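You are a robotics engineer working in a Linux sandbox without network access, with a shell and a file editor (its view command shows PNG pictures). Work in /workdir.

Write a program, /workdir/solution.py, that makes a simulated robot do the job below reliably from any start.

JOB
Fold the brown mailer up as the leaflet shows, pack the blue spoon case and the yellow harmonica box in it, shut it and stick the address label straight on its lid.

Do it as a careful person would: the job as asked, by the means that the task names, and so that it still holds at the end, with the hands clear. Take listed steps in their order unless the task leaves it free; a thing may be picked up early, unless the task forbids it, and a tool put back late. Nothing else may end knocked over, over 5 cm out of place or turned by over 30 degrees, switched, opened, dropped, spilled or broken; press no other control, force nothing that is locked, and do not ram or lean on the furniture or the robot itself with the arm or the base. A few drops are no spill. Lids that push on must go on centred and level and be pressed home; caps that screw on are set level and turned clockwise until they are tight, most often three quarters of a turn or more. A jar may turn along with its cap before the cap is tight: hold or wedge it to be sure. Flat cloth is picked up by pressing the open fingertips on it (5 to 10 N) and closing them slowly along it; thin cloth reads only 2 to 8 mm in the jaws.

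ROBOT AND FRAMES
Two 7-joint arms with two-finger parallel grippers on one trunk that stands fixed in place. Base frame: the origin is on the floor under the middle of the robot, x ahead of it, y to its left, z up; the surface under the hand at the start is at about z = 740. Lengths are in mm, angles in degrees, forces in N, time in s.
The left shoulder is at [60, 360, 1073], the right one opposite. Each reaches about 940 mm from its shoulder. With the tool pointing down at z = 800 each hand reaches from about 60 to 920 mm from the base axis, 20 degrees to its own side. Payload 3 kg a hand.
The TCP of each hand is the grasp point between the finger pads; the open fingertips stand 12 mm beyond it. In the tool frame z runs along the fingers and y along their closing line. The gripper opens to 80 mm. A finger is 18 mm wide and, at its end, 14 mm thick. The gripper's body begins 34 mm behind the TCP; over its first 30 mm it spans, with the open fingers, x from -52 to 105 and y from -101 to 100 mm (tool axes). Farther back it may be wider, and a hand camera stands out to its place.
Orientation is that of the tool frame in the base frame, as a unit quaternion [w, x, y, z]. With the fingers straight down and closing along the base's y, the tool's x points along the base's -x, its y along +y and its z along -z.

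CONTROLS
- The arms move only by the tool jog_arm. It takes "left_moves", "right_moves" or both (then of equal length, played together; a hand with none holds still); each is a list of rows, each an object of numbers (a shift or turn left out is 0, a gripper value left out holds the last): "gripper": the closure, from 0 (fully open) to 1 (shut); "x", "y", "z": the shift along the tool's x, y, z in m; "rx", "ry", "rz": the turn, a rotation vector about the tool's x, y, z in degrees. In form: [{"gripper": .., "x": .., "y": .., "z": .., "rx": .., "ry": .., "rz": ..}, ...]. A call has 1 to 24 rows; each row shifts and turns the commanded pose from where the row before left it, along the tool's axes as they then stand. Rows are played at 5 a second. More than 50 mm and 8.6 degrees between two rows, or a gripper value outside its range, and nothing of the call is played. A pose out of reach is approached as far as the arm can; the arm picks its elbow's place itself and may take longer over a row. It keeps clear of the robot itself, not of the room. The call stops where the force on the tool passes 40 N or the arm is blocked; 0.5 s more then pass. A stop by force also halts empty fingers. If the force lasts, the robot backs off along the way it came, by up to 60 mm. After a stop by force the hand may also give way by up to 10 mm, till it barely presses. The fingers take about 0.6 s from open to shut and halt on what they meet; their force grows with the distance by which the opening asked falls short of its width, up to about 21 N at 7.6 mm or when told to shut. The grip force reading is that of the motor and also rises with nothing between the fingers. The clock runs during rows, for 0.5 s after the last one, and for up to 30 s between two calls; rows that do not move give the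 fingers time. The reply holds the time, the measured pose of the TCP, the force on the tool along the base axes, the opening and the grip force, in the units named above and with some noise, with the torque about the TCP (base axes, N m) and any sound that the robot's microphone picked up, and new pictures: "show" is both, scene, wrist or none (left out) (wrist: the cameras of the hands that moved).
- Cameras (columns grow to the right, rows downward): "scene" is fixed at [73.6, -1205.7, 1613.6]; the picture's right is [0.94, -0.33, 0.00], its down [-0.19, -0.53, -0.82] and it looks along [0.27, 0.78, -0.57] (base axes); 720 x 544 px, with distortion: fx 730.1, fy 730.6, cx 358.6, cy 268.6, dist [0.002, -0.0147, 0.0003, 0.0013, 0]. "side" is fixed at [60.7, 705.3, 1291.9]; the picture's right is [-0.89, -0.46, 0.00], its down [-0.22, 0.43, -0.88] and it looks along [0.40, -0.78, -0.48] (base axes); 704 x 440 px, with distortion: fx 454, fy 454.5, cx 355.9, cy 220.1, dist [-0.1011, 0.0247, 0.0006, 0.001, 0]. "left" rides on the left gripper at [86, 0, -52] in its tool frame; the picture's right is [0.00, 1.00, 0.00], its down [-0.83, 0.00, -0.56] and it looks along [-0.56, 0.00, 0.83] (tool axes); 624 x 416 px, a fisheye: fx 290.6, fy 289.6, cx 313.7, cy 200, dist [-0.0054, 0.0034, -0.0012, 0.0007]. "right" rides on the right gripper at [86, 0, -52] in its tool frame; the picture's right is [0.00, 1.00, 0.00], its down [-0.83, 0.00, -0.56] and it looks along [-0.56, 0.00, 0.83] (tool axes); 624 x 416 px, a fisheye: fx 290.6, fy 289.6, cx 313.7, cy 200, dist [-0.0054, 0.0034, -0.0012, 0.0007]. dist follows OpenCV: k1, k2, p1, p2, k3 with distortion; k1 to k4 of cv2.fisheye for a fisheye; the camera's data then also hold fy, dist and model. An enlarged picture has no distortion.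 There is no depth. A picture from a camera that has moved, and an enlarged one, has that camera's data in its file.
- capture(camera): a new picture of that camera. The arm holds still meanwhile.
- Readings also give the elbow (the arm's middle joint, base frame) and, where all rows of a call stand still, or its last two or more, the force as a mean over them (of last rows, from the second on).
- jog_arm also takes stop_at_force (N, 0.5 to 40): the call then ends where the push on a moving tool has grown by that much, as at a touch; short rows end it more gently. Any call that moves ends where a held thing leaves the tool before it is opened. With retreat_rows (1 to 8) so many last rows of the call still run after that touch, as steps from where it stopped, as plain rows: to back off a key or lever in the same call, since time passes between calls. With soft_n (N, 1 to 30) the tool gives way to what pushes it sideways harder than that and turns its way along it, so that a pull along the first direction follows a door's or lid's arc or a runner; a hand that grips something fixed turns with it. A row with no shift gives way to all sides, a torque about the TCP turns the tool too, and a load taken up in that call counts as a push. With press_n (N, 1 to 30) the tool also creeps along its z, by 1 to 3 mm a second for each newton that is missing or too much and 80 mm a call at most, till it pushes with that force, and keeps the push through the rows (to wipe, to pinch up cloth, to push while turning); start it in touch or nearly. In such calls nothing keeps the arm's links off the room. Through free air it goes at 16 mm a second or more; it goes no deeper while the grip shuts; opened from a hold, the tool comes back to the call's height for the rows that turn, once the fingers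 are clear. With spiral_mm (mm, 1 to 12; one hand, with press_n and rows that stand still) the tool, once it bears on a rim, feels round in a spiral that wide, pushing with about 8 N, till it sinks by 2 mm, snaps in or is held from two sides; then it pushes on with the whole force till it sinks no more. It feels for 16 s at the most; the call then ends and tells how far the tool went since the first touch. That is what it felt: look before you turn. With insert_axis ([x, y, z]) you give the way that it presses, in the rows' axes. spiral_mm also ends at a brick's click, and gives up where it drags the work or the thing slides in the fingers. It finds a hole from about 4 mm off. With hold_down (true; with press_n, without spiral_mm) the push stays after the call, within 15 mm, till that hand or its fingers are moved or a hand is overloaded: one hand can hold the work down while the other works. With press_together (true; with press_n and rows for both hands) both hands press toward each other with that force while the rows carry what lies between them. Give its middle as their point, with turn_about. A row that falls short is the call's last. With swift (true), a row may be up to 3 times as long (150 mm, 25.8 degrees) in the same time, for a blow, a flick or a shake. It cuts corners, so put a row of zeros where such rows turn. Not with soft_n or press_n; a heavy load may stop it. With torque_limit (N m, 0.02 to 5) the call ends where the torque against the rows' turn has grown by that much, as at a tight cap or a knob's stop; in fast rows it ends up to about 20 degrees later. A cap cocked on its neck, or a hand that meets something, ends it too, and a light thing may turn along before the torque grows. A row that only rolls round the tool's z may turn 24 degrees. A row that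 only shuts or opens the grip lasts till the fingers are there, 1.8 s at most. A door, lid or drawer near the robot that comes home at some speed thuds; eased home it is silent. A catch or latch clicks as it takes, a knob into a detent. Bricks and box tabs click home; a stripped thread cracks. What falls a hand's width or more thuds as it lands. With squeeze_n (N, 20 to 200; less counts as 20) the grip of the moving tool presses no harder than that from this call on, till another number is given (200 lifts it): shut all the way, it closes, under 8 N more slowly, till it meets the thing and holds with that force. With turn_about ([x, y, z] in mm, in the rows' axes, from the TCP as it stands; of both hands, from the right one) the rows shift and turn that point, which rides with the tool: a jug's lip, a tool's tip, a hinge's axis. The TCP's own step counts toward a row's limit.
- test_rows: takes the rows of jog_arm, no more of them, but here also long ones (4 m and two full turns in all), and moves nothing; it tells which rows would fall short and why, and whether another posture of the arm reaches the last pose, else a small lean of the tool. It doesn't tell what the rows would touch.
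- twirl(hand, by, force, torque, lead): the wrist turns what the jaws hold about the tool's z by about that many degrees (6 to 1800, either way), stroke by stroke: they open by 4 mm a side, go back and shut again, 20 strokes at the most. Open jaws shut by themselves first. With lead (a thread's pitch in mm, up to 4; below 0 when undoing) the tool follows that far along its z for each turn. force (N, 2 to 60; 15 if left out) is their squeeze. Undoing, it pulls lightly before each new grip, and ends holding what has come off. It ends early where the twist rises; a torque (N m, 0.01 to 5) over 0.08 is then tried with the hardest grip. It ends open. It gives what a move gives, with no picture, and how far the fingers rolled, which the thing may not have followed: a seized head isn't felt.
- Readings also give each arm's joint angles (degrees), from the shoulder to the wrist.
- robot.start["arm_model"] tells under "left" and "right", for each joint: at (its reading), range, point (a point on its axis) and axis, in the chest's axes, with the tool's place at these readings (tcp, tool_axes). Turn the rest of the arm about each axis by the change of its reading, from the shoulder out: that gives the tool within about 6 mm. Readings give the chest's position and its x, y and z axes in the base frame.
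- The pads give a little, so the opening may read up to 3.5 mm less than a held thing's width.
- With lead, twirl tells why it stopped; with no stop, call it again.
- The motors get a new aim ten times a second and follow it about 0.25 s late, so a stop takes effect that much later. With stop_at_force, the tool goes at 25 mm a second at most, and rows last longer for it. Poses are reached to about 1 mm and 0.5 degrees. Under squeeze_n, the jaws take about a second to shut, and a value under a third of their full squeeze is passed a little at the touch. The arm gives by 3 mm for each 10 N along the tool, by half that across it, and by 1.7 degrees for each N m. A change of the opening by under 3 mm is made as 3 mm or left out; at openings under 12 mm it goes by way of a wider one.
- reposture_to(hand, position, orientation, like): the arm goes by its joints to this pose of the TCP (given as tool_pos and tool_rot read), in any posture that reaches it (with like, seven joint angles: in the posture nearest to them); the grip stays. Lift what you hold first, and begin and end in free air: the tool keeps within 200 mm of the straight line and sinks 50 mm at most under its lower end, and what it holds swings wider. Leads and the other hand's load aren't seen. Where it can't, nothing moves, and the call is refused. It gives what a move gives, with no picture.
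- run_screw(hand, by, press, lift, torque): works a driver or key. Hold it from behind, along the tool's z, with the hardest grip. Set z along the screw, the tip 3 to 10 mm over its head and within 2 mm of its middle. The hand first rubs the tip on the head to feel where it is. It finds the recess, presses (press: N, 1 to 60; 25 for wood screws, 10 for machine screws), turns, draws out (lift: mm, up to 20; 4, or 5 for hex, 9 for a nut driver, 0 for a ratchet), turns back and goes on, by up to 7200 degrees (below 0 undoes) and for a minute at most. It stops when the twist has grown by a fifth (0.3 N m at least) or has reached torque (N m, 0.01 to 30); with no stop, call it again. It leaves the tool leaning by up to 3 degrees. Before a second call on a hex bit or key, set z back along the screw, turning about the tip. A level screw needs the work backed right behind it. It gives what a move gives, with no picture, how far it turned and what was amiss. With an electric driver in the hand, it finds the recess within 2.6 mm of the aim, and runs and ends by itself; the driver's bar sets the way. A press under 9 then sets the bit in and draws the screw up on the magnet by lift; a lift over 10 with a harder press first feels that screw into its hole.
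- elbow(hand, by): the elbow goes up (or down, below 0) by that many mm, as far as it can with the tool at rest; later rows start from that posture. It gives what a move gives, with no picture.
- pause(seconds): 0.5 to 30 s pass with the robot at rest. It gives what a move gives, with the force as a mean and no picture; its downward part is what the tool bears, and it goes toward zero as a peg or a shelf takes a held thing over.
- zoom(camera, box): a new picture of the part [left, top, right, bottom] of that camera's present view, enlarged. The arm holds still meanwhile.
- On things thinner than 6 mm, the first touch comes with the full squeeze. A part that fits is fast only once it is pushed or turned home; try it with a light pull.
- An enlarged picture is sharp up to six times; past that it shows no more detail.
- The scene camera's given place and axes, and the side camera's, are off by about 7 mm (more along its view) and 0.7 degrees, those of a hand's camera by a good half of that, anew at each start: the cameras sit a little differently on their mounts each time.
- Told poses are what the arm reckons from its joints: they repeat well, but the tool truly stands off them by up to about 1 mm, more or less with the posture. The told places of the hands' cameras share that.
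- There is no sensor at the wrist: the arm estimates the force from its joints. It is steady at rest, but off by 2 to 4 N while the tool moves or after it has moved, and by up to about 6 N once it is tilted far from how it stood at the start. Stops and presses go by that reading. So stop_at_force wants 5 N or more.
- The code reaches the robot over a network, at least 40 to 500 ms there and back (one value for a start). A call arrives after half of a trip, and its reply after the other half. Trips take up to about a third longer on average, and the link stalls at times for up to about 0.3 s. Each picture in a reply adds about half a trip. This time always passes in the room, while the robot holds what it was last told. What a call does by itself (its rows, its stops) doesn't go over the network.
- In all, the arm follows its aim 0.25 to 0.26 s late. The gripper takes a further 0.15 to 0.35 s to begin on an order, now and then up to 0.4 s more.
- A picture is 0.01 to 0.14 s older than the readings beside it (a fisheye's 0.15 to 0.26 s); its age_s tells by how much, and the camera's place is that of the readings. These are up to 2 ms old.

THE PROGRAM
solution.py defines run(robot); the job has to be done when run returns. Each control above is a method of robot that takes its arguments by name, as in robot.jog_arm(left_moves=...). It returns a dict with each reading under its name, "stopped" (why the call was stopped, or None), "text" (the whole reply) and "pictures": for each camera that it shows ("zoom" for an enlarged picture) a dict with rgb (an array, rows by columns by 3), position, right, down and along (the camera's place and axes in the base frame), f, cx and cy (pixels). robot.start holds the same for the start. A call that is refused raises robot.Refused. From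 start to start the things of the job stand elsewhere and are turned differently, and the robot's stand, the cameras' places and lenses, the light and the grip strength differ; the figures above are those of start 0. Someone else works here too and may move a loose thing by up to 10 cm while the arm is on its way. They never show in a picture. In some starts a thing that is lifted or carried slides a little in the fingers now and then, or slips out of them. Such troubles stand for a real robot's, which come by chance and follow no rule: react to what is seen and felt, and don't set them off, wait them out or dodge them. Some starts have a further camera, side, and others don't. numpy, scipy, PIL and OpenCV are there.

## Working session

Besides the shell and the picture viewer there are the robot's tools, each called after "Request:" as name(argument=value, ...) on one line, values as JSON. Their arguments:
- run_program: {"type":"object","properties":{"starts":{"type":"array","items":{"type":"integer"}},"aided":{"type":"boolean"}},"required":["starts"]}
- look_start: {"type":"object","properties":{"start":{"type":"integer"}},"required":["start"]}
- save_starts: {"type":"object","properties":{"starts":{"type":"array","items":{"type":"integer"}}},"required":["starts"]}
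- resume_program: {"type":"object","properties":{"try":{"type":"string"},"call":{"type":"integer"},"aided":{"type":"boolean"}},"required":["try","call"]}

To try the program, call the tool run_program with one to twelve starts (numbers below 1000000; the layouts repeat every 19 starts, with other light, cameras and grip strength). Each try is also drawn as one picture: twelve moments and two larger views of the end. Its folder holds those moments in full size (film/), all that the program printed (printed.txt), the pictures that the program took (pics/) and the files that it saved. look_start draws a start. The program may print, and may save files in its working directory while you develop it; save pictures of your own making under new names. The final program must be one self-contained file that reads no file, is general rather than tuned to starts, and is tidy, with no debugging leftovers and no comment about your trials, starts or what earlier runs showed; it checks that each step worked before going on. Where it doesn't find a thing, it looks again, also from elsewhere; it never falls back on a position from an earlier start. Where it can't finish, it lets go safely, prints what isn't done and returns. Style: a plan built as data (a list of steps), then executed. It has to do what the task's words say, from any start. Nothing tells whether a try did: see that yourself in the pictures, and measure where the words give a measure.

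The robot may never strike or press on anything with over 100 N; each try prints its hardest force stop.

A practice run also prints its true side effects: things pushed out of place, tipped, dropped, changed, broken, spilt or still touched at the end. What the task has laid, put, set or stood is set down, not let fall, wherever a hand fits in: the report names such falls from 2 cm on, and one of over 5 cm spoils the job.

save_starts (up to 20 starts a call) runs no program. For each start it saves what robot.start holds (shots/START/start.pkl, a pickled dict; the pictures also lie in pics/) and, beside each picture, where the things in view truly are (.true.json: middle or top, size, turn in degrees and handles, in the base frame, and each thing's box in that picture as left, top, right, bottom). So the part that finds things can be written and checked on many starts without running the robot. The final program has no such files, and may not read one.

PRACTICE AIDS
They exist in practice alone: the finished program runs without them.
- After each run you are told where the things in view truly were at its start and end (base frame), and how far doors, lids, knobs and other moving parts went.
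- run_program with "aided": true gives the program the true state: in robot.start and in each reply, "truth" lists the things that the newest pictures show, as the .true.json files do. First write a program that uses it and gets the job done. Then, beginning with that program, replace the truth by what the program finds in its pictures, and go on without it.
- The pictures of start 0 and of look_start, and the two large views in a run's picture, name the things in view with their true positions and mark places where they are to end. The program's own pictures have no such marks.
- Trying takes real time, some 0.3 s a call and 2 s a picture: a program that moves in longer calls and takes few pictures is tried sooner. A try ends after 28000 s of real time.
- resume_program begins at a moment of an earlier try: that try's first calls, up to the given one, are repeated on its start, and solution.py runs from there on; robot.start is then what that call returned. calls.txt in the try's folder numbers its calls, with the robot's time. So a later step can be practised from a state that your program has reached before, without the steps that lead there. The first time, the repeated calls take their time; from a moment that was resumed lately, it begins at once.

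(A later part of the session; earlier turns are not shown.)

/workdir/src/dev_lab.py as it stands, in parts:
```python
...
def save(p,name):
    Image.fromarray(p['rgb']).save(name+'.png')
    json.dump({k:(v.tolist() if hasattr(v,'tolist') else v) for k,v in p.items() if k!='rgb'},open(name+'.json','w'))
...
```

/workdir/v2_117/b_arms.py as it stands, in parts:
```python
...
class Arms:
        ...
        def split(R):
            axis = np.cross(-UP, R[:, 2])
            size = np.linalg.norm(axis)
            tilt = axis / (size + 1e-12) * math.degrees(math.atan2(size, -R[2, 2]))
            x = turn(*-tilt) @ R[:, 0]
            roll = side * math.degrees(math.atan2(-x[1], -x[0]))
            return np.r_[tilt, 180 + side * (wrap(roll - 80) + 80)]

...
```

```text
truly, parts that move: brown mailer right front ear turns from 90 (shut) to 0 (open) degrees: -0 at the start, -57.5 to 151.9 on the way, 89.6 at the end; brown mailer right wall top turns from 90 (shut) to 0 (open) degrees: 0 at the start, 0 to 99.1 on the way, 88.5 at the end; brown mailer right outer wall turns from 90 (shut) to 0 (open) degrees: 0 at the start, 0 to 90.4 on the way, 89.5 at the end; brown mailer right inner wall turns from 90 (shut) to 0 (open) degrees: 0 at the start, 0 to 109.2 on the way, 90.8 at the end; brown mailer front wall turns from 90 (shut) to 0 (open) degrees: 0 at the start, 0 to 154.8 on the way, 89.8 at the end; brown mailer left inner wall turns from 90 (shut) to 0 (open) degrees: 0 at the start, 0 to 110.4 on the way, 91.7 at the end; brown mailer left wall top turns from 90 (shut) to 0 (open) degrees: 0 at the start, 0 to 99.5 on the way, 87.6 at the end; brown mailer left back ear turns from 90 (shut) to 0 (open) degrees: 0 at the start, 0 to 156.1 on the way, 89.6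 at the end
raise the front wall: stopped in row 4 (left hand): the force on the tool passed its limit at 40 N (the readings are from after the stop); the commanded pose is now the measured one
The mailer is folded, packed, shut and labelled.

start 108: the program ran to its end; ended at 1022 s after 453 calls; force stops 0; side effects: none; picture: runs/117_start108/film.png
truly, at the start (base frame, mm): brown mailer middle [351.0, -23.0, 741.0], turned -92.0 degrees; blue spoon case middle [570.0, 223.0, 756.0], turned 60.0 degrees; brown mailer inside top [355.0, -23.0, 743.0], turned -92.0 degrees; yellow harmonica box middle [496.0, 270.0, 757.0], turned 53.0 degrees; address label middle [420.0, -470.0, 815.0], turned -117.0 degrees; sold tray middle [533.0, 247.0, 745.0], turned 57.0 degrees; brown mailer right back ear middle [440.0, -154.0, 741.0], turned to 0.0 degrees (shut 90.0, open 0.0); brown mailer right inner wall middle [345.0, -221.0, 741.0], turned to 0.0 degrees (shut 90.0, open 0.0); brown mailer right wall top middle [346.0, -189.0, 741.0], turned to 0.0 degrees (shut 90.0, open 0.0); brown mailer right lid wing middle [535.0, -143.0, 741.0], turned to 0.0 degrees (shut 90.0, open 0.0); brown mailer right outer wall middle [347.0, -156.0, 741.0], turned to 0.0 degrees (shut 90.0, open 0.0); brown mailer left back ear middle [448.0, 103.0, 741.0], turned to 0.0 degrees (shut 90.0, open 0.0); brown mailer left inner wall middle [358.0, 175.0, 741.0], turned to 0.0 degrees (shut 90.0, open 0.0); brown mailer left lid wing middle [542.0, 85.0, 741.0], turned to 0.0 degrees (shut 90.0, open 0.0); brown mailer left wall top middle [357.0, 143.0, 741.0], turned to 0.0 degrees (shut 90.0, open 0.0); label feeder middle [451.0, -486.0, 777.0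], turned -117.0 degrees
truly, at the end (base frame, mm): brown mailer middle [462.0, -52.0, 741.0], turned -89.0 degrees; blue spoon case middle [501.0, -50.0, 754.0], turned 91.0 degrees; brown mailer inside top [466.0, -52.0, 743.0], turned -89.0 degrees; yellow harmonica box middle [444.0, -54.0, 755.0], turned 91.0 degrees; address label middle [459.0, -73.0, 800.0], turned -88.0 degrees; brown mailer right wall top middle [463.0, -152.0, 801.0], turned to 89.2 degrees (shut 90.0, open 0.0); brown mailer left wall top middle [460.0, 48.0, 801.0], turned to 87.3 degrees (shut 90.0, open 0.0); brown mailer right lid wing middle [463.0, -144.0, 776.0], turned to 91.5 degrees (shut 90.0, open 0.0); brown mailer left lid wing middle [461.0, 39.0, 776.0], turned to 92.9 degrees (shut 90.0, open 0.0); brown mailer right outer wall middle [463.0, -156.0, 771.0], turned to 89.5 degrees (shut 90.0, open 0.0); brown mailer right inner wall middle [463.0, -149.0, 772.0], turned to 90.1 degrees (shut 90.0, open 0.0); brown mailer left outer wall middle [460.0, 51.0, 771.0], turned to 89.5 degrees (shut 90.0, open 0.0); brown mailer left inner wall middle [460.0, 44.0, 772.0], turned to 92.0 degrees (shut 90.0, open 0.0); brown mailer right back ear middle [498.0, -152.0, 769.0], turned to 89.6 degrees (shut 90.0, open 0.0); brown mailer left back ear middle [495.0, 48.0, 769.0], turned to 89.6 degrees (shut 90.0, open 0.0); brown mailer right front ear middle [427.0, -153.0, 770.0], turned to 89.6 degrees (shut 90.0, open 0.0)
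truly, parts that move: brown mailer right back ear turns from 90 (shut) to 0 (open) degrees: 0 at the start, 0 to 154.8 on the way, 89.6 at the end; brown mailer right inner wall turns from 90 (shut) to 0 (open) degrees: 0 at the start, 0 to 101.2 on the way, 90.1 at the end; brown mailer right wall top turns from 90 (shut) to 0 (open) degrees: 0 at the start, 0 to 99.5 on the way, 89.2 at the end; brown mailer right lid wing turns from 90 (shut) to 0 (open) degrees: 0 at the start, -1.5 to 159 on the way, 91.5 at the end; brown mailer right outer wall turns from 90 (shut) to 0 (open) degrees: 0 at the start, 0 to 90.4 on the way, 89.5 at the end; brown mailer left back ear turns from 90 (shut) to 0 (open) degrees: 0 at the start, 0 to 156.4 on the way, 89.6 at the end; brown mailer left inner wall turns from 90 (shut) to 0 (open) degrees: 0 at the start, 0 to 110.1 on the way, 92 at the end; brown mailer left lid wing turns from 90 (shut) to 0 (open) degrees: 0 at the start, -1.5 to 161.7 on the way, 92.9 at the end
The mailer is folded, packed, shut and labelled.

start 109: the program ran to its end; ended at 953 s after 474 calls; force stops 0; side effects: none; picture: runs/117_start109/film.png
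truly, at the start (base frame, mm): brown mailer middle [415.0, -95.0, 741.0], turned -61.0 degrees; blue spoon case middle [450.0, 367.0, 756.0], turned 145.0 degrees; brown mailer inside top [418.0, -93.0, 743.0], turned -61.0 degrees; yellow harmonica box middle [396.0, 298.0, 757.0], turned 138.0 degrees; address label middle [371.0, -423.0, 815.0], turned -87.0 degrees; brown mailer right wall top middle [496.0, -240.0, 741.0], turned to 0.0 degrees (shut 90.0, open 0.0); brown mailer right inner wall middle [512.0, -268.0, 741.0], turned to 0.0 degrees (shut 90.0, open 0.0); brown mailer right outer wall middle [480.0, -211.0, 741.0], turned to 0.0 degrees (shut 90.0, open 0.0); brown mailer right front ear middle [397.0, -253.0, 741.0], turned to -0.0 degrees (shut 90.0, open 0.0); brown mailer right back ear middle [558.0, -162.0, 741.0], turned to 0.0 degrees (shut 90.0, open 0.0); sold tray middle [423.0, 332.0, 745.0], turned 142.0 degrees; label feeder middle [406.0, -421.0, 777.0], turned -87.0 degrees; brown mailer left lid wing middle [522.0, 96.0, 741.0], turned to 0.0 degrees (shut 90.0, open 0.0); brown mailer left back ear middle [432.0, 62.0, 741.0], turned to 0.0 degrees (shut 90.0, open 0.0); brown mailer front wall middle [334.0, -141.0, 741.0], turned to 0.0 degrees (shut 90.0, open 0.0); brown mailer back wall middle [497.0, -49.0, 741.0], turned to -0.0 degrees (shut 90.0, open 0.0)
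truly, at the end (base frame, mm): brown mailer middle [461.0, 7.0, 741.0], turned -89.0 degrees; blue spoon case middle [502.0, 9.0, 754.0], turned 91.0 degrees; brown mailer inside top [465.0, 7.0, 743.0], turned -89.0 degrees; yellow harmonica box middle [445.0, 7.0, 755.0], turned 91.0 degrees; address label middle [459.0, -13.0, 800.0], turned -89.0 degrees; brown mailer right wall top middle [462.0, -93.0, 801.0], turned to 88.2 degrees (shut 90.0, open 0.0); brown mailer left wall top middle [460.0, 107.0, 801.0], turned to 88.5 degrees (shut 90.0, open 0.0); brown mailer right lid wing middle [462.0, -83.0, 776.0], turned to 94.5 degrees (shut 90.0, open 0.0); brown mailer left lid wing middle [460.0, 97.0, 776.0], turned to 94.8 degrees (shut 90.0, open 0.0); brown mailer right outer wall middle [462.0, -96.0, 771.0], turned to 89.5 degrees (shut 90.0, open 0.0); brown mailer right inner wall middle [462.0, -89.0, 772.0], turned to 91.1 degrees (shut 90.0, open 0.0); brown mailer left outer wall middle [460.0, 111.0, 771.0], turned to 89.5 degrees (shut 90.0, open 0.0); brown mailer left inner wall middle [460.0, 104.0, 772.0], turned to 90.8 degrees (shut 90.0, open 0.0); brown mailer right back ear middle [497.0, -93.0, 769.0], turned to 89.6 degrees (shut 90.0, open 0.0); brown mailer left back ear middle [495.0, 108.0, 769.0], turned to 89.6 degrees (shut 90.0, open 0.0); brown mailer right front ear middle [426.0, -93.0, 770.0], turned to 89.6 degrees (shut 90.0, open 0.0)
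truly, parts that move: brown mailer right wall top turns from 90 (shut) to 0 (open) degrees: 0 at the start, 0 to 99.5 on the way, 88.2 at the end; brown mailer right inner wall turns from 90 (shut) to 0 (open) degrees: 0 at the start, 0 to 102.3 on the way, 91.1 at the end; brown mailer right outer wall turns from 90 (shut) to 0 (open) degrees: 0 at the start, 0 to 90.4 on the way, 89.5 at the end; brown mailer right front ear turns from 90 (shut) to 0 (open) degrees: -0 at the start, -69.9 to 157.3 on the way, 89.6 at the end; brown mailer right back ear turns from 90 (shut) to 0 (open) degrees: 0 at the start, 0 to 155.1 on the way, 89.6 at the end; brown mailer left lid wing turns from 90 (shut) to 0 (open) degrees: 0 at the start, -1.5 to 165 on the way, 94.8 at the end; brown mailer left back ear turns from 90 (shut) to 0 (open) degrees: 0 at the start, 0 to 156.4 on the way, 89.6 at the end; brown mailer front wall turns from 90 (shut) to 0 (open) degrees: 0 at the start, 0 to 158.4 on the way, 89.7 at the end
fold the left side: the mailer has slipped in the jaws
The mailer is folded, packed, shut and labelled.

start 110: the program ran to its end; ended at 880 s after 469 calls; force stops 0; side effects: none; picture: runs/117_start110/film.png
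truly, at the start (base frame, mm): brown mailer middle [411.0, -217.0, 741.0], turned -88.0 degrees; blue spoon case middle [513.0, 204.0, 756.0], turned -44.0 degrees; brown mailer inside top [415.0, -217.0, 743.0], turned -88.0 degrees; yellow harmonica box middle [577.0, 264.0, 757.0], turned -51.0 degrees; address label middle [434.0, -565.0, 815.0], turned -71.0 degrees; brown mailer left inner wall middle [405.0, -19.0, 741.0], turned to 0.0 degrees (shut 90.0, open 0.0); brown mailer right outer wall middle [415.0, -350.0, 741.0], turned to 0.0 degrees (shut 90.0, open 0.0); brown mailer left wall top middle [406.0, -51.0, 741.0], turned to 0.0 degrees (shut 90.0, open 0.0); brown mailer right wall top middle [416.0, -383.0, 741.0], turned to 0.0 degrees (shut 90.0, open 0.0); brown mailer right back ear middle [507.0, -343.0, 741.0], turned to 0.0 degrees (shut 90.0, open 0.0); brown mailer left back ear middle [499.0, -86.0, 741.0], turned to 0.0 degrees (shut 90.0, open 0.0); brown mailer right inner wall middle [417.0, -415.0, 741.0], turned to 0.0 degrees (shut 90.0, open 0.0); brown mailer left outer wall middle [407.0, -84.0, 741.0], turned to 0.0 degrees (shut 90.0, open 0.0); brown mailer right front ear middle [323.0, -348.0, 741.0], turned to -0.0 degrees (shut 90.0, open 0.0); brown mailer back wall middle [505.0, -214.0, 741.0], turned to -0.0 degrees (shut 90.0, open 0.0); sold tray middle [545.0, 234.0, 745.0], turned -47.0 degrees
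truly, at the end (base frame, mm): brown mailer middle [461.0, -73.0, 741.0], turned -89.0 degrees; blue spoon case middle [501.0, -68.0, 754.0], turned -90.0 degrees; brown mailer inside top [465.0, -73.0, 743.0], turned -89.0 degrees; yellow harmonica box middle [441.0, -75.0, 755.0], turned -88.0 degrees; address label middle [459.0, -93.0, 800.0], turned -89.0 degrees; brown mailer right wall top middle [462.0, -174.0, 801.0], turned to 88.3 degrees (shut 90.0, open 0.0); brown mailer left wall top middle [460.0, 27.0, 801.0], turned to 87.6 degrees (shut 90.0, open 0.0); brown mailer right lid wing middle [463.0, -166.0, 776.0], turned to 89.7 degrees (shut 90.0, open 0.0); brown mailer left lid wing middle [460.0, 18.0, 776.0], turned to 92.3 degrees (shut 90.0, open 0.0); brown mailer right outer wall middle [462.0, -177.0, 771.0], turned to 89.5 degrees (shut 90.0, open 0.0); brown mailer right inner wall middle [462.0, -170.0, 772.0], turned to 91.0 degrees (shut 90.0, open 0.0); brown mailer left outer wall middle [460.0, 30.0, 771.0], turned to 89.5 degrees (shut 90.0, open 0.0); brown mailer left inner wall middle [460.0, 23.0, 772.0], turned to 91.7 degrees (shut 90.0, open 0.0); brown mailer right back ear middle [498.0, -173.0, 769.0], turned to 89.6 degrees (shut 90.0, open 0.0); brown mailer left back ear middle [495.0, 27.0, 769.0], turned to 89.6 degrees (shut 90.0, open 0.0); brown mailer right front ear middle [427.0, -174.0, 770.0], turned to 89.6 degrees (shut 90.0, open 0.0)
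truly, parts that move: brown mailer left inner wall turns from 90 (shut) to 0 (open) degrees: 0 at the start, 0 to 109.8 on the way, 91.7 at the end; brown mailer right outer wall turns from 90 (shut) to 0 (open) degrees: 0 at the start, 0 to 90.4 on the way, 89.5 at the end; brown mailer left wall top turns from 90 (shut) to 0 (open) degrees: 0 at the start, 0 to 99.4 on the way, 87.6 at the end; brown mailer right wall top turns from 90 (shut) to 0 (open) degrees: 0 at the start, 0 to 99 on the way, 88.3 at the end; brown mailer right back ear turns from 90 (shut) to 0 (open) degrees: 0 at the start, 0 to 153.8 on the way, 89.6 at the end; brown mailer left back ear turns from 90 (shut) to 0 (open) degrees: 0 at the start, 0 to 154.6 on the way, 89.6 at the end; brown mailer right inner wall turns from 90 (shut) to 0 (open) degrees: 0 at the start, 0 to 111.9 on the way, 91 at the end; brown mailer left outer wall turns from 90 (shut) to 0 (open) degrees: 0 at the start, 0 to 90.4 on the way, 89.5 at the end
The mailer is folded, packed, shut and labelled.

start 111: the program ran to its end; ended at 849 s after 443 calls; force stops 0; side effects: none; picture: runs/117_start111/film.png
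truly, at the start (base frame, mm): brown mailer middle [353.0, -74.0, 741.0], turned -79.0 degrees; blue spoon case middle [505.0, 298.0, 756.0], turned -72.0 degrees; brown mailer inside top [357.0, -74.0, 743.0], turned -79.0 degrees; yellow harmonica box middle [590.0, 320.0, 757.0], turned -79.0 degrees; address label middle [396.0, -412.0, 815.0], turned -74.0 degrees; sold tray middle [548.0, 309.0, 745.0], turned -75.0 degrees; label feeder middle [430.0, -402.0, 777.0], turned -74.0 degrees; brown mailer left lid wing middle [515.0, 73.0, 741.0], turned to 0.0 degrees (shut 90.0, open 0.0); brown mailer right lid wing middle [558.0, -151.0, 741.0], turned to 0.0 degrees (shut 90.0, open 0.0); brown mailer right back ear middle [467.0, -183.0, 741.0], turned to 0.0 degrees (shut 90.0, open 0.0); brown mailer left back ear middle [419.0, 69.0, 741.0], turned to 0.0 degrees (shut 90.0, open 0.0); brown mailer right inner wall middle [390.0, -269.0, 741.0], turned to 0.0 degrees (shut 90.0, open 0.0); brown mailer right wall top middle [384.0, -237.0, 741.0], turned to 0.0 degrees (shut 90.0, open 0.0); brown mailer left inner wall middle [316.0, 120.0, 741.0], turned to 0.0 degrees (shut 90.0, open 0.0); brown mailer right outer wall middle [378.0, -205.0, 741.0], turned to 0.0 degrees (shut 90.0, open 0.0); brown mailer left wall top middle [322.0, 89.0, 741.0], turned to 0.0 degrees (shut 90.0, open 0.0)
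truly, at the end (base frame, mm): brown mailer middle [459.0, 6.0, 741.0], turned -90.0 degrees; blue spoon case middle [500.0, 6.0, 754.0], turned -90.0 degrees; brown mailer inside top [463.0, 6.0, 743.0], turned -90.0 degrees; yellow harmonica box middle [444.0, 5.0, 755.0], turned -90.0 degrees; address label middle [456.0, -13.0, 800.0], turned -90.0 degrees; brown mailer right wall top middle [460.0, -94.0, 801.0], turned to 86.9 degrees (shut 90.0, open 0.0); brown mailer left wall top middle [459.0, 106.0, 801.0], turned to 88.4 degrees (shut 90.0, open 0.0); brown mailer right lid wing middle [460.0, -85.0, 776.0], turned to 91.8 degrees (shut 90.0, open 0.0); brown mailer left lid wing middle [459.0, 97.0, 776.0], turned to 91.6 degrees (shut 90.0, open 0.0); brown mailer right outer wall middle [460.0, -97.0, 771.0], turned to 89.5 degrees (shut 90.0, open 0.0); brown mailer left outer wall middle [459.0, 110.0, 771.0], turned to 89.5 degrees (shut 90.0, open 0.0); brown mailer right inner wall middle [459.0, -90.0, 772.0], turned to 92.4 degrees (shut 90.0, open 0.0); brown mailer left inner wall middle [459.0, 103.0, 772.0], turned to 90.9 degrees (shut 90.0, open 0.0); brown mailer right back ear middle [495.0, -94.0, 769.0], turned to 89.6 degrees (shut 90.0, open 0.0); brown mailer left back ear middle [494.0, 106.0, 769.0], turned to 89.6 degrees (shut 90.0, open 0.0); brown mailer right front ear middle [424.0, -94.0, 770.0], turned to 89.6 degrees (shut 90.0, open 0.0)
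truly, parts that move: brown mailer left lid wing turns from 90 (shut) to 0 (open) degrees: 0 at the start, -1.5 to 160.2 on the way, 91.6 at the end; brown mailer right lid wing turns from 90 (shut) to 0 (open) degrees: 0 at the start, -1.5 to 160.9 on the way, 91.8 at the end; brown mailer right back ear turns from 90 (shut) to 0 (open) degrees: 0 at the start, 0 to 155.7 on the way, 89.6 at the end; brown mailer left back ear turns from 90 (shut) to 0 (open) degrees: 0 at the start, 0 to 155.2 on the way, 89.6 at the end; brown mailer right inner wall turns from 90 (shut) to 0 (open) degrees: 0 at the start, 0 to 110 on the way, 92.4 at the end; brown mailer right wall top turns from 90 (shut) to 0 (open) degrees: 0 at the start, 0 to 99.6 on the way, 86.9 at the end; brown mailer left inner wall turns from 90 (shut) to 0 (open) degrees: 0 at the start, 0 to 108.2 on the way, 90.9 at the end; brown mailer right outer wall turns from 90 (shut) to 0 (open) degrees: 0 at the start, 0 to 90.4 on the way, 89.5 at the end
The mailer is folded, packed, shut and labelled.

start 112: the program ran to its end; ended at 822 s after 466 calls; force stops 0; side effects: none; picture: runs/117_start112/film.png
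truly, at the start (base frame, mm): brown mailer middle [382.0, 49.0, 741.0], turned -75.0 degrees; blue spoon case middle [376.0, 442.0, 756.0], turned -137.0 degrees; brown mailer inside top [386.0, 50.0, 743.0], turned -75.0 degrees; yellow harmonica box middle [433.0, 375.0, 757.0], turned -144.0 degrees; address label middle [376.0, -316.0, 815.0], turned -69.0 degrees; brown mailer right back ear middle [505.0, -51.0, 741.0], turned to 0.0 degrees (shut 90.0, open 0.0); sold tray middle [404.0, 408.0, 745.0], turned -140.0 degrees; brown mailer right lid wing middle [592.0, -12.0, 741.0], turned to 0.0 degrees (shut 90.0, open 0.0); brown mailer right inner wall middle [434.0, -142.0, 741.0], turned to 0.0 degrees (shut 90.0, open 0.0); brown mailer right wall top middle [425.0, -111.0, 741.0], turned to 0.0 degrees (shut 90.0, open 0.0); brown mailer right outer wall middle [417.0, -79.0, 741.0], turned to 0.0 degrees (shut 90.0, open 0.0); brown mailer left lid wing middle [533.0, 208.0, 741.0], turned to 0.0 degrees (shut 90.0, open 0.0); label feeder middle [409.0, -303.0, 777.0], turned -69.0 degrees; brown mailer left back ear middle [438.0, 197.0, 741.0], turned to 0.0 degrees (shut 90.0, open 0.0); brown mailer back wall middle [473.0, 74.0, 741.0], turned to -0.0 degrees (shut 90.0, open 0.0); brown mailer left inner wall middle [331.0, 241.0, 741.0], turned to 0.0 degrees (shut 90.0, open 0.0)
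truly, at the end (base frame, mm): brown mailer middle [459.0, 3.0, 741.0], turned -89.0 degrees; blue spoon case middle [500.0, 6.0, 754.0], turned -89.0 degrees; brown mailer inside top [463.0, 3.0, 743.0], turned -89.0 degrees; yellow harmonica box middle [440.0, 3.0, 755.0], turned -89.0 degrees; address label middle [457.0, -15.0, 800.0], turned -89.0 degrees; brown mailer left wall top middle [457.0, 103.0, 801.0], turned to 84.8 degrees (shut 90.0, open 0.0); brown mailer right wall top middle [461.0, -97.0, 801.0], turned to 88.1 degrees (shut 90.0, open 0.0); brown mailer left lid wing middle [458.0, 94.0, 776.0], turned to 91.9 degrees (shut 90.0, open 0.0); brown mailer right lid wing middle [461.0, -88.0, 776.0], turned to 90.9 degrees (shut 90.0, open 0.0); brown mailer left outer wall middle [457.0, 107.0, 771.0], turned to 89.6 degrees (shut 90.0, open 0.0); brown mailer right outer wall middle [461.0, -100.0, 771.0], turned to 89.5 degrees (shut 90.0, open 0.0); brown mailer left inner wall middle [457.0, 100.0, 772.0], turned to 94.5 degrees (shut 90.0, open 0.0); brown mailer right inner wall middle [461.0, -93.0, 772.0], turned to 91.2 degrees (shut 90.0, open 0.0); brown mailer left back ear middle [492.0, 104.0, 769.0], turned to 89.6 degrees (shut 90.0, open 0.0); brown mailer right back ear middle [496.0, -96.0, 769.0], turned to 89.6 degrees (shut 90.0, open 0.0); brown mailer right front ear middle [426.0, -98.0, 770.0], turned to 89.6 degrees (shut 90.0, open 0.0)
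truly, parts that move: brown mailer right back ear turns from 90 (shut) to 0 (open) degrees: 0 at the start, 0 to 154.1 on the way, 89.6 at the end; brown mailer right lid wing turns from 90 (shut) to 0 (open) degrees: 0 at the start, -1.5 to 159.7 on the way, 90.9 at the end; brown mailer right inner wall turns from 90 (shut) to 0 (open) degrees: 0 at the start, 0 to 108 on the way, 91.2 at the end; brown mailer right wall top turns from 90 (shut) to 0 (open) degrees: 0 at the start, 0 to 99.2 on the way, 88.1 at the end; brown mailer right outer wall turns from 90 (shut) to 0 (open) degrees: 0 at the start, 0 to 90.4 on the way, 89.5 at the end; brown mailer left lid wing turns from 90 (shut) to 0 (open) degrees: 0 at the start, -1.5 to 161.3 on the way, 91.9 at the end; brown mailer left back ear turns from 90 (shut) to 0 (open) degrees: 0 at the start, 0 to 155.7 on the way, 89.6 at the end; brown mailer back wall turns from 90 (shut) to 0 (open) degrees: -0 at the start, -0 to 106.9 on the way, 90.6 at the end
pack the harmonica box: stopped in row 3 (left hand): the held thing left the tool; the commanded pose is now the measured one
The mailer is folded, packed, shut and labelled.

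start 113: the program ran to its end; ended at 912 s after 444 calls; force stops 0; side effects: none; picture: runs/117_start113/film.png
truly, at the start (base frame, mm): brown mailer middle [486.0, -87.0, 741.0], turned -66.0 degrees; blue spoon case middle [509.0, 349.0, 756.0], turned -132.0 degrees; brown mailer inside top [490.0, -85.0, 743.0], turned -66.0 degrees; yellow harmonica box middle [572.0, 287.0, 757.0], turned -139.0 degrees; address label middle [558.0, -388.0, 815.0], turned -93.0 degrees; label feeder middle [593.0, -389.0, 777.0], turned -93.0 degrees; brown mailer right wall top middle [555.0, -238.0, 741.0], turned to 0.0 degrees (shut 90.0, open 0.0); brown mailer right inner wall middle [568.0, -267.0, 741.0], turned to 0.0 degrees (shut 90.0, open 0.0); brown mailer right front ear middle [455.0, -242.0, 741.0], turned to -0.0 degrees (shut 90.0, open 0.0); brown mailer right outer wall middle [541.0, -208.0, 741.0], turned to 0.0 degrees (shut 90.0, open 0.0); brown mailer left lid wing middle [609.0, 94.0, 741.0], turned to 0.0 degrees (shut 90.0, open 0.0); sold tray middle [540.0, 318.0, 745.0], turned -135.0 degrees; brown mailer right back ear middle [623.0, -166.0, 741.0], turned to 0.0 degrees (shut 90.0, open 0.0); brown mailer left back ear middle [517.0, 68.0, 741.0], turned to 0.0 degrees (shut 90.0, open 0.0); brown mailer front wall middle [401.0, -125.0, 741.0], turned to 0.0 degrees (shut 90.0, open 0.0); brown mailer tuck flap middle [735.0, 26.0, 741.0], turned to -0.0 degrees (shut 90.0, open 0.0)
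truly, at the end (base frame, mm): brown mailer middle [461.0, -5.0, 741.0], turned -89.0 degrees; blue spoon case middle [502.0, -1.0, 754.0], turned -89.0 degrees; brown mailer inside top [465.0, -5.0, 743.0], turned -89.0 degrees; yellow harmonica box middle [442.0, -6.0, 755.0], turned -89.0 degrees; address label middle [460.0, -23.0, 800.0], turned -89.0 degrees; brown mailer left wall top middle [460.0, 95.0, 801.0], turned to 88.6 degrees (shut 90.0, open 0.0); brown mailer right wall top middle [463.0, -105.0, 801.0], turned to 86.9 degrees (shut 90.0, open 0.0); brown mailer left lid wing middle [460.0, 86.0, 776.0], turned to 92.3 degrees (shut 90.0, open 0.0); brown mailer right lid wing middle [463.0, -96.0, 776.0], turned to 92.9 degrees (shut 90.0, open 0.0); brown mailer left outer wall middle [459.0, 99.0, 771.0], turned to 89.5 degrees (shut 90.0, open 0.0); brown mailer right outer wall middle [464.0, -108.0, 771.0], turned to 89.5 degrees (shut 90.0, open 0.0); brown mailer left inner wall middle [460.0, 92.0, 772.0], turned to 90.7 degrees (shut 90.0, open 0.0); brown mailer right inner wall middle [463.0, -101.0, 772.0], turned to 92.3 degrees (shut 90.0, open 0.0); brown mailer left back ear middle [495.0, 96.0, 769.0], turned to 89.6 degrees (shut 90.0, open 0.0); brown mailer right back ear middle [499.0, -104.0, 769.0], turned to 89.6 degrees (shut 90.0, open 0.0); brown mailer right front ear middle [428.0, -106.0, 770.0], turned to 89.6 degrees (shut 90.0, open 0.0)
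truly, parts that move: brown mailer right wall top turns from 90 (shut) to 0 (open) degrees: 0 at the start, 0 to 99.6 on the way, 86.9 at the end; brown mailer right inner wall turns from 90 (shut) to 0 (open) degrees: 0 at the start, 0 to 109.3 on the way, 92.3 at the end; brown mailer right front ear turns from 90 (shut) to 0 (open) degrees: -0 at the start, -68.4 to 153 on the way, 89.6 at the end; brown mailer right outer wall turns from 90 (shut) to 0 (open) degrees: 0 at the start, 0 to 90.4 on the way, 89.5 at the end; brown mailer left lid wing turns from 90 (shut) to 0 (open) degrees: 0 at the start, -1.5 to 161.1 on the way, 92.3 at the end; brown mailer right back ear turns from 90 (shut) to 0 (open) degrees: 0 at the start, 0 to 155.4 on the way, 89.6 at the end; brown mailer left back ear turns from 90 (shut) to 0 (open) degrees: 0 at the start, 0 to 155.2 on the way, 89.6 at the end; brown mailer front wall turns from 90 (shut) to 0 (open) degrees: 0 at the start, 0 to 158 on the way, 89.5 at the end
The mailer is folded, packed, shut and labelled.

start 114: the program ran to its end; ended at 932 s after 444 calls; force stops 0; side effects: none; picture: runs/117_start114/film.png
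truly, at the start (base frame, mm): brown mailer middle [456.0, -198.0, 741.0], turned -41.0 degrees; blue spoon case middle [379.0, 305.0, 756.0], turned -179.0 degrees; brown mailer inside top [458.0, -195.0, 743.0], turned -41.0 degrees; yellow harmonica box middle [376.0, 217.0, 757.0], turned 174.0 degrees; address label middle [411.0, -522.0, 815.0], turned -59.0 degrees; brown mailer left lid wing middle [493.0, 18.0, 741.0], turned to 0.0 degrees (shut 90.0, open 0.0); brown mailer front wall middle [394.0, -268.0, 741.0], turned to 0.0 degrees (shut 90.0, open 0.0); brown mailer right front ear middle [492.0, -352.0, 741.0], turned to -0.0 degrees (shut 90.0, open 0.0); brown mailer tuck flap middle [636.0, 8.0, 741.0], turned to -0.0 degrees (shut 90.0, open 0.0); brown mailer right outer wall middle [556.0, -285.0, 741.0], turned to 0.0 degrees (shut 90.0, open 0.0); brown mailer lid middle [578.0, -58.0, 741.0], turned to 0.0 degrees (shut 90.0, open 0.0); brown mailer left back ear middle [420.0, -44.0, 741.0], turned to 0.0 degrees (shut 90.0, open 0.0); brown mailer right wall top middle [581.0, -307.0, 741.0], turned to 0.0 degrees (shut 90.0, open 0.0); label feeder middle [442.0, -503.0, 777.0], turned -59.0 degrees; brown mailer left front ear middle [298.0, -182.0, 741.0], turned to -0.0 degrees (shut 90.0, open 0.0); brown mailer right inner wall middle [605.0, -328.0, 741.0], turned to 0.0 degrees (shut 90.0, open 0.0)
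truly, at the end (base frame, mm): brown mailer middle [466.0, -33.0, 741.0], turned -87.0 degrees; blue spoon case middle [507.0, -33.0, 754.0], turned 93.0 degrees; brown mailer inside top [470.0, -33.0, 743.0], turned -87.0 degrees; yellow harmonica box middle [448.0, -35.0, 755.0], turned 94.0 degrees; address label middle [465.0, -54.0, 800.0], turned -88.0 degrees; brown mailer right wall top middle [471.0, -134.0, 801.0], turned to 88.5 degrees (shut 90.0, open 0.0); brown mailer left wall top middle [462.0, 67.0, 801.0], turned to 88.7 degrees (shut 90.0, open 0.0); brown mailer right lid wing middle [470.0, -125.0, 776.0], turned to 91.0 degrees (shut 90.0, open 0.0); brown mailer left lid wing middle [462.0, 58.0, 776.0], turned to 91.9 degrees (shut 90.0, open 0.0); brown mailer right outer wall middle [471.0, -137.0, 771.0], turned to 89.5 degrees (shut 90.0, open 0.0); brown mailer left outer wall middle [462.0, 70.0, 771.0], turned to 89.5 degrees (shut 90.0, open 0.0); brown mailer right inner wall middle [470.0, -130.0, 772.0], turned to 90.8 degrees (shut 90.0, open 0.0); brown mailer left inner wall middle [462.0, 63.0, 772.0], turned to 90.6 degrees (shut 90.0, open 0.0); brown mailer left back ear middle [497.0, 68.0, 769.0], turned to 89.6 degrees (shut 90.0, open 0.0); brown mailer right back ear middle [506.0, -132.0, 769.0], turned to 89.6 degrees (shut 90.0, open 0.0); brown mailer right front ear middle [435.0, -135.0, 770.0], turned to 89.6 degrees (shut 90.0, open 0.0)
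truly, parts that move: brown mailer left lid wing turns from 90 (shut) to 0 (open) degrees: 0 at the start, -1.5 to 160.3 on the way, 91.9 at the end; brown mailer front wall turns from 90 (shut) to 0 (open) degrees: 0 at the start, 0 to 152.8 on the way, 89.5 at the end; brown mailer right front ear turns from 90 (shut) to 0 (open) degrees: -0 at the start, -51.2 to 157 on the way, 89.6 at the end; brown mailer tuck flap turns from 90 (shut) to 0 (open) degrees: -0 at the start, -0 to 114.1 on the way, 88 at the end; brown mailer right outer wall turns from 90 (shut) to 0 (open) degrees: 0 at the start, 0 to 90.4 on the way, 89.5 at the end; brown mailer lid turns from 90 (shut) to 0 (open) degrees: 0 at the start, -110.9 to 91.5 on the way, 91.5 at the end; brown mailer left back ear turns from 90 (shut) to 0 (open) degrees: 0 at the start, 0 to 155.7 on the way, 89.6 at the end; brown mailer right wall top turns from 90 (shut) to 0 (open) degrees: 0 at the start, 0 to 99.3 on the way, 88.5 at the end
The mailer is folded, packed, shut and labelled.

start 120: the program ran to its end; ended at 872 s after 439 calls; force stops 0; side effects: none; picture: runs/117_start120/film.png
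truly, at the start (base frame, mm): brown mailer middle [393.0, -62.0, 741.0], turned -81.0 degrees; blue spoon case middle [615.0, 371.0, 756.0], turned 49.0 degrees; brown mailer inside top [397.0, -61.0, 743.0], turned -81.0 degrees; yellow harmonica box middle [552.0, 432.0, 757.0], turned 42.0 degrees; address label middle [463.0, -417.0, 815.0], turned -91.0 degrees; brown mailer right lid wing middle [596.0, -143.0, 741.0], turned to 0.0 degrees (shut 90.0, open 0.0); brown mailer right back ear middle [505.0, -174.0, 741.0], turned to 0.0 degrees (shut 90.0, open 0.0); brown mailer left back ear middle [463.0, 80.0, 741.0], turned to 0.0 degrees (shut 90.0, open 0.0); brown mailer left lid wing middle [559.0, 81.0, 741.0], turned to 0.0 degrees (shut 90.0, open 0.0); brown mailer left inner wall middle [360.0, 133.0, 741.0], turned to 0.0 degrees (shut 90.0, open 0.0); brown mailer left wall top middle [365.0, 102.0, 741.0], turned to 0.0 degrees (shut 90.0, open 0.0); label feeder middle [499.0, -418.0, 777.0], turned -91.0 degrees; brown mailer right wall top middle [420.0, -226.0, 741.0], turned to 0.0 degrees (shut 90.0, open 0.0); brown mailer right inner wall middle [425.0, -257.0, 741.0], turned to 0.0 degrees (shut 90.0, open 0.0); brown mailer right outer wall middle [415.0, -193.0, 741.0], turned to 0.0 degrees (shut 90.0, open 0.0); brown mailer left outer wall middle [371.0, 69.0, 741.0], turned to 0.0 degrees (shut 90.0, open 0.0)
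truly, at the end (base frame, mm): brown mailer middle [460.0, 5.0, 741.0], turned -90.0 degrees; blue spoon case middle [501.0, 8.0, 754.0], turned 90.0 degrees; brown mailer inside top [464.0, 5.0, 743.0], turned -90.0 degrees; yellow harmonica box middle [441.0, 4.0, 755.0], turned 90.0 degrees; address label middle [458.0, -14.0, 800.0], turned -90.0 degrees; brown mailer left wall top middle [461.0, 105.0, 801.0], turned to 84.4 degrees (shut 90.0, open 0.0); brown mailer right wall top middle [460.0, -95.0, 801.0], turned to 89.0 degrees (shut 90.0, open 0.0); brown mailer left lid wing middle [461.0, 96.0, 776.0], turned to 91.9 degrees (shut 90.0, open 0.0); brown mailer right lid wing middle [460.0, -86.0, 776.0], turned to 92.7 degrees (shut 90.0, open 0.0); brown mailer left outer wall middle [461.0, 109.0, 771.0], turned to 89.6 degrees (shut 90.0, open 0.0); brown mailer left inner wall middle [461.0, 101.0, 772.0], turned to 94.9 degrees (shut 90.0, open 0.0); brown mailer right outer wall middle [460.0, -98.0, 771.0], turned to 89.5 degrees (shut 90.0, open 0.0); brown mailer right inner wall middle [460.0, -91.0, 772.0], turned to 90.3 degrees (shut 90.0, open 0.0); brown mailer left back ear middle [496.0, 105.0, 769.0], turned to 89.6 degrees (shut 90.0, open 0.0); brown mailer right back ear middle [495.0, -95.0, 769.0], turned to 89.6 degrees (shut 90.0, open 0.0); brown mailer left front ear middle [426.0, 105.0, 770.0], turned to 89.6 degrees (shut 90.0, open 0.0)
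truly, parts that move: brown mailer right lid wing turns from 90 (shut) to 0 (open) degrees: 0 at the start, -1.5 to 161.8 on the way, 92.7 at the end; brown mailer right back ear turns from 90 (shut) to 0 (open) degrees: 0 at the start, 0 to 156.7 on the way, 89.6 at the end; brown mailer left back ear turns from 90 (shut) to 0 (open) degrees: 0 at the start, 0 to 156 on the way, 89.6 at the end; brown mailer left lid wing turns from 90 (shut) to 0 (open) degrees: 0 at the start, -1.5 to 160.4 on the way, 91.9 at the end; brown mailer left inner wall turns from 90 (shut) to 0 (open) degrees: 0 at the start, 0 to 105.8 on the way, 94.9 at the end; brown mailer left wall top turns from 90 (shut) to 0 (open) degrees: 0 at the start, 0 to 99.4 on the way, 84.4 at the end; brown mailer right wall top turns from 90 (shut) to 0 (open) degrees: 0 at the start, 0 to 99.4 on the way, 89 at the end; brown mailer right inner wall turns from 90 (shut) to 0 (open) degrees: 0 at the start, 0 to 103.8 on the way, 90.3 at the end
The mailer is folded, packed, shut and labelled.

start 121: the program ran to its end; ended at 896 s after 465 calls; force stops 1, the hardest at 40 N; side effects: none; picture: runs/117_start121/film.png
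truly, at the start (base frame, mm): brown mailer middle [401.0, -54.0, 741.0], turned -136.0 degrees; blue spoon case middle [413.0, 251.0, 756.0], turned 121.0 degrees; brown mailer inside top [404.0, -56.0, 743.0], turned -136.0 degrees; yellow harmonica box middle [335.0, 210.0, 757.0], turned 114.0 degrees; address label middle [450.0, -449.0, 815.0], turned -122.0 degrees; brown mailer tuck flap middle [591.0, -250.0, 741.0], turned to -0.0 degrees (shut 90.0, open 0.0); brown mailer lid middle [530.0, -187.0, 741.0], turned to 0.0 degrees (shut 90.0, open 0.0); brown mailer left lid wing middle [613.0, -109.0, 741.0], turned to 0.0 degrees (shut 90.0, open 0.0); brown mailer right lid wing middle [449.0, -267.0, 741.0], turned to 0.0 degrees (shut 90.0, open 0.0); brown mailer back wall middle [466.0, -121.0, 741.0], turned to -0.0 degrees (shut 90.0, open 0.0); label feeder middle [480.0, -468.0, 777.0], turned -122.0 degrees; mailer leaflet middle [832.0, -42.0, 873.0], turned -80.0 degrees; brown mailer left back ear middle [557.0, -30.0, 741.0], turned to 0.0 degrees (shut 90.0, open 0.0); brown mailer left inner wall middle [543.0, 84.0, 741.0], turned to 0.0 degrees (shut 90.0, open 0.0); brown mailer right back ear middle [373.0, -209.0, 741.0], turned to 0.0 degrees (shut 90.0, open 0.0); brown mailer left wall top middle [520.0, 62.0, 741.0], turned to 0.0 degrees (shut 90.0, open 0.0)
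truly, at the end (base frame, mm): brown mailer middle [457.0, -42.0, 741.0], turned -89.0 degrees; blue spoon case middle [498.0, -40.0, 754.0], turned 91.0 degrees; brown mailer inside top [461.0, -42.0, 743.0], turned -89.0 degrees; yellow harmonica box middle [441.0, -42.0, 755.0], turned 92.0 degrees; address label middle [454.0, -62.0, 800.0], turned -90.0 degrees; brown mailer right wall top middle [459.0, -143.0, 801.0], turned to 88.3 degrees (shut 90.0, open 0.0); brown mailer left wall top middle [456.0, 58.0, 801.0], turned to 88.3 degrees (shut 90.0, open 0.0); brown mailer right lid wing middle [459.0, -134.0, 776.0], turned to 90.9 degrees (shut 90.0, open 0.0); brown mailer left lid wing middle [456.0, 49.0, 776.0], turned to 92.5 degrees (shut 90.0, open 0.0); brown mailer right outer wall middle [459.0, -146.0, 771.0], turned to 89.5 degrees (shut 90.0, open 0.0); brown mailer left outer wall middle [456.0, 61.0, 771.0], turned to 89.5 degrees (shut 90.0, open 0.0); brown mailer right inner wall middle [459.0, -139.0, 772.0], turned to 91.0 degrees (shut 90.0, open 0.0); brown mailer left inner wall middle [456.0, 54.0, 772.0], turned to 91.0 degrees (shut 90.0, open 0.0); brown mailer left back ear middle [491.0, 58.0, 769.0], turned to 89.6 degrees (shut 90.0, open 0.0); brown mailer right back ear middle [494.0, -142.0, 769.0], turned to 89.6 degrees (shut 90.0, open 0.0); brown mailer right front ear middle [423.0, -143.0, 770.0], turned to 89.6 degrees (shut 90.0, open 0.0)
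truly, parts that move: brown mailer tuck flap turns from 90 (shut) to 0 (open) degrees: -0 at the start, -0.1 to 115.3 on the way, 88 at the end; brown mailer lid turns from 90 (shut) to 0 (open) degrees: 0 at the start, -110.6 to 91.5 on the way, 91.5 at the end; brown mailer left lid wing turns from 90 (shut) to 0 (open) degrees: 0 at the start, -1.5 to 161.5 on the way, 92.5 at the end; brown mailer right lid wing turns from 90 (shut) to 0 (open) degrees: 0 at the start, -1.5 to 159.2 on the way, 90.9 at the end; brown mailer back wall turns from 90 (shut) to 0 (open) degrees: -0 at the start, -0.1 to 107.5 on the way, 90.6 at the end; brown mailer left back ear turns from 90 (shut) to 0 (open) degrees: 0 at the start, 0 to 155.9 on the way, 89.6 at the end; brown mailer left inner wall turns from 90 (shut) to 0 (open) degrees: 0 at the start, 0 to 109.9 on the way, 91 at the end; brown mailer right back ear turns from 90 (shut) to 0 (open) degrees: 0 at the start, 0 to 153.9 on the way, 89.6 at the end
lay the blank square: stopped in row 9 (right hand): the force on the tool passed its limit at 40 N (the readings are from after the stop); the commanded pose is now the measured one
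The mailer is folded, packed, shut and labelled.
```

```bash
cd /workdir; ls runs/117_start105/film; fs=""; for s in 105 106 107 108 109 110 111 112 113 114 120 121; do fs="$fs $(ls runs/117_start$s/pics/*_right.png | tail -1)"; done; python3 - $fs <<'E'
import sys
from PIL import Image, ImageDraw
o=Image.new('RGB',(4*400,3*330))
for i,f in enumerate(sys.argv[1:]):
    im=Image.open(f).convert('RGB').crop((200,70,440,268)).resize((400,330),Image.LANCZOS); ImageDraw.Draw(im).text((4,4),f.split('/')[1],fill='yellow'); o.paste(im,(i%4*400,i//4*330))
o.save('/tmp/v.png')
E
for s in 107 121 112 109; do echo "## $s"; grep -n -i "stop\|left the" runs/117_start$s/calls.txt | head; done; sed -n 18,34p runs/117_start121/calls.txt | tr '\n' ';'; echo; sed -n 28,50p runs/117_start107/calls.txt | tr '\n' ';'
```

```text
00_0s.png
01_42s.png
02_67s.png
03_106s.png
04_151s.png
05_214s.png
06_268s.png
07_377s.png
08_522s.png
09_682s.png
10_759s.png
11_874s.png
## 107
## 121
## 112
## 109
18 30.8 s pause;19 31.0 s capture;20 31.3 s capture;21 34.7 s jog_arm;22 35.9 s jog_arm;23 38.5 s jog_arm;24 39.9 s jog_arm;25 43.2 s jog_arm;26 44.5 s jog_arm;27 47.8 s jog_arm;28 50.2 s jog_arm;29 51.1 s reposture_to;30 52.2 s reposture_to;31 53.4 s pause;32 53.7 s capture;33 54.0 s capture;34 56.7 s jog_arm;
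28 43.8 s jog_arm;29 46.4 s jog_arm;30 47.6 s reposture_to;31 48.8 s pause;32 48.9 s capture;33 49.2 s capture;34 52.4 s jog_arm;35 53.4 s jog_arm;36 55.9 s jog_arm;37 56.7 s jog_arm;38 57.7 s jog_arm;39 59.0 s jog_arm;40 60.4 s jog_arm;41 61.8 s jog_arm;42 63.0 s jog_arm;43 65.7 s jog_arm;44 66.8 s reposture_to;45 68.0 s pause;46 68.1 s capture;47 68.4 s capture;48 73.6 s jog_arm;49 74.7 s jog_arm;50 78.3 s jog_arm;
```

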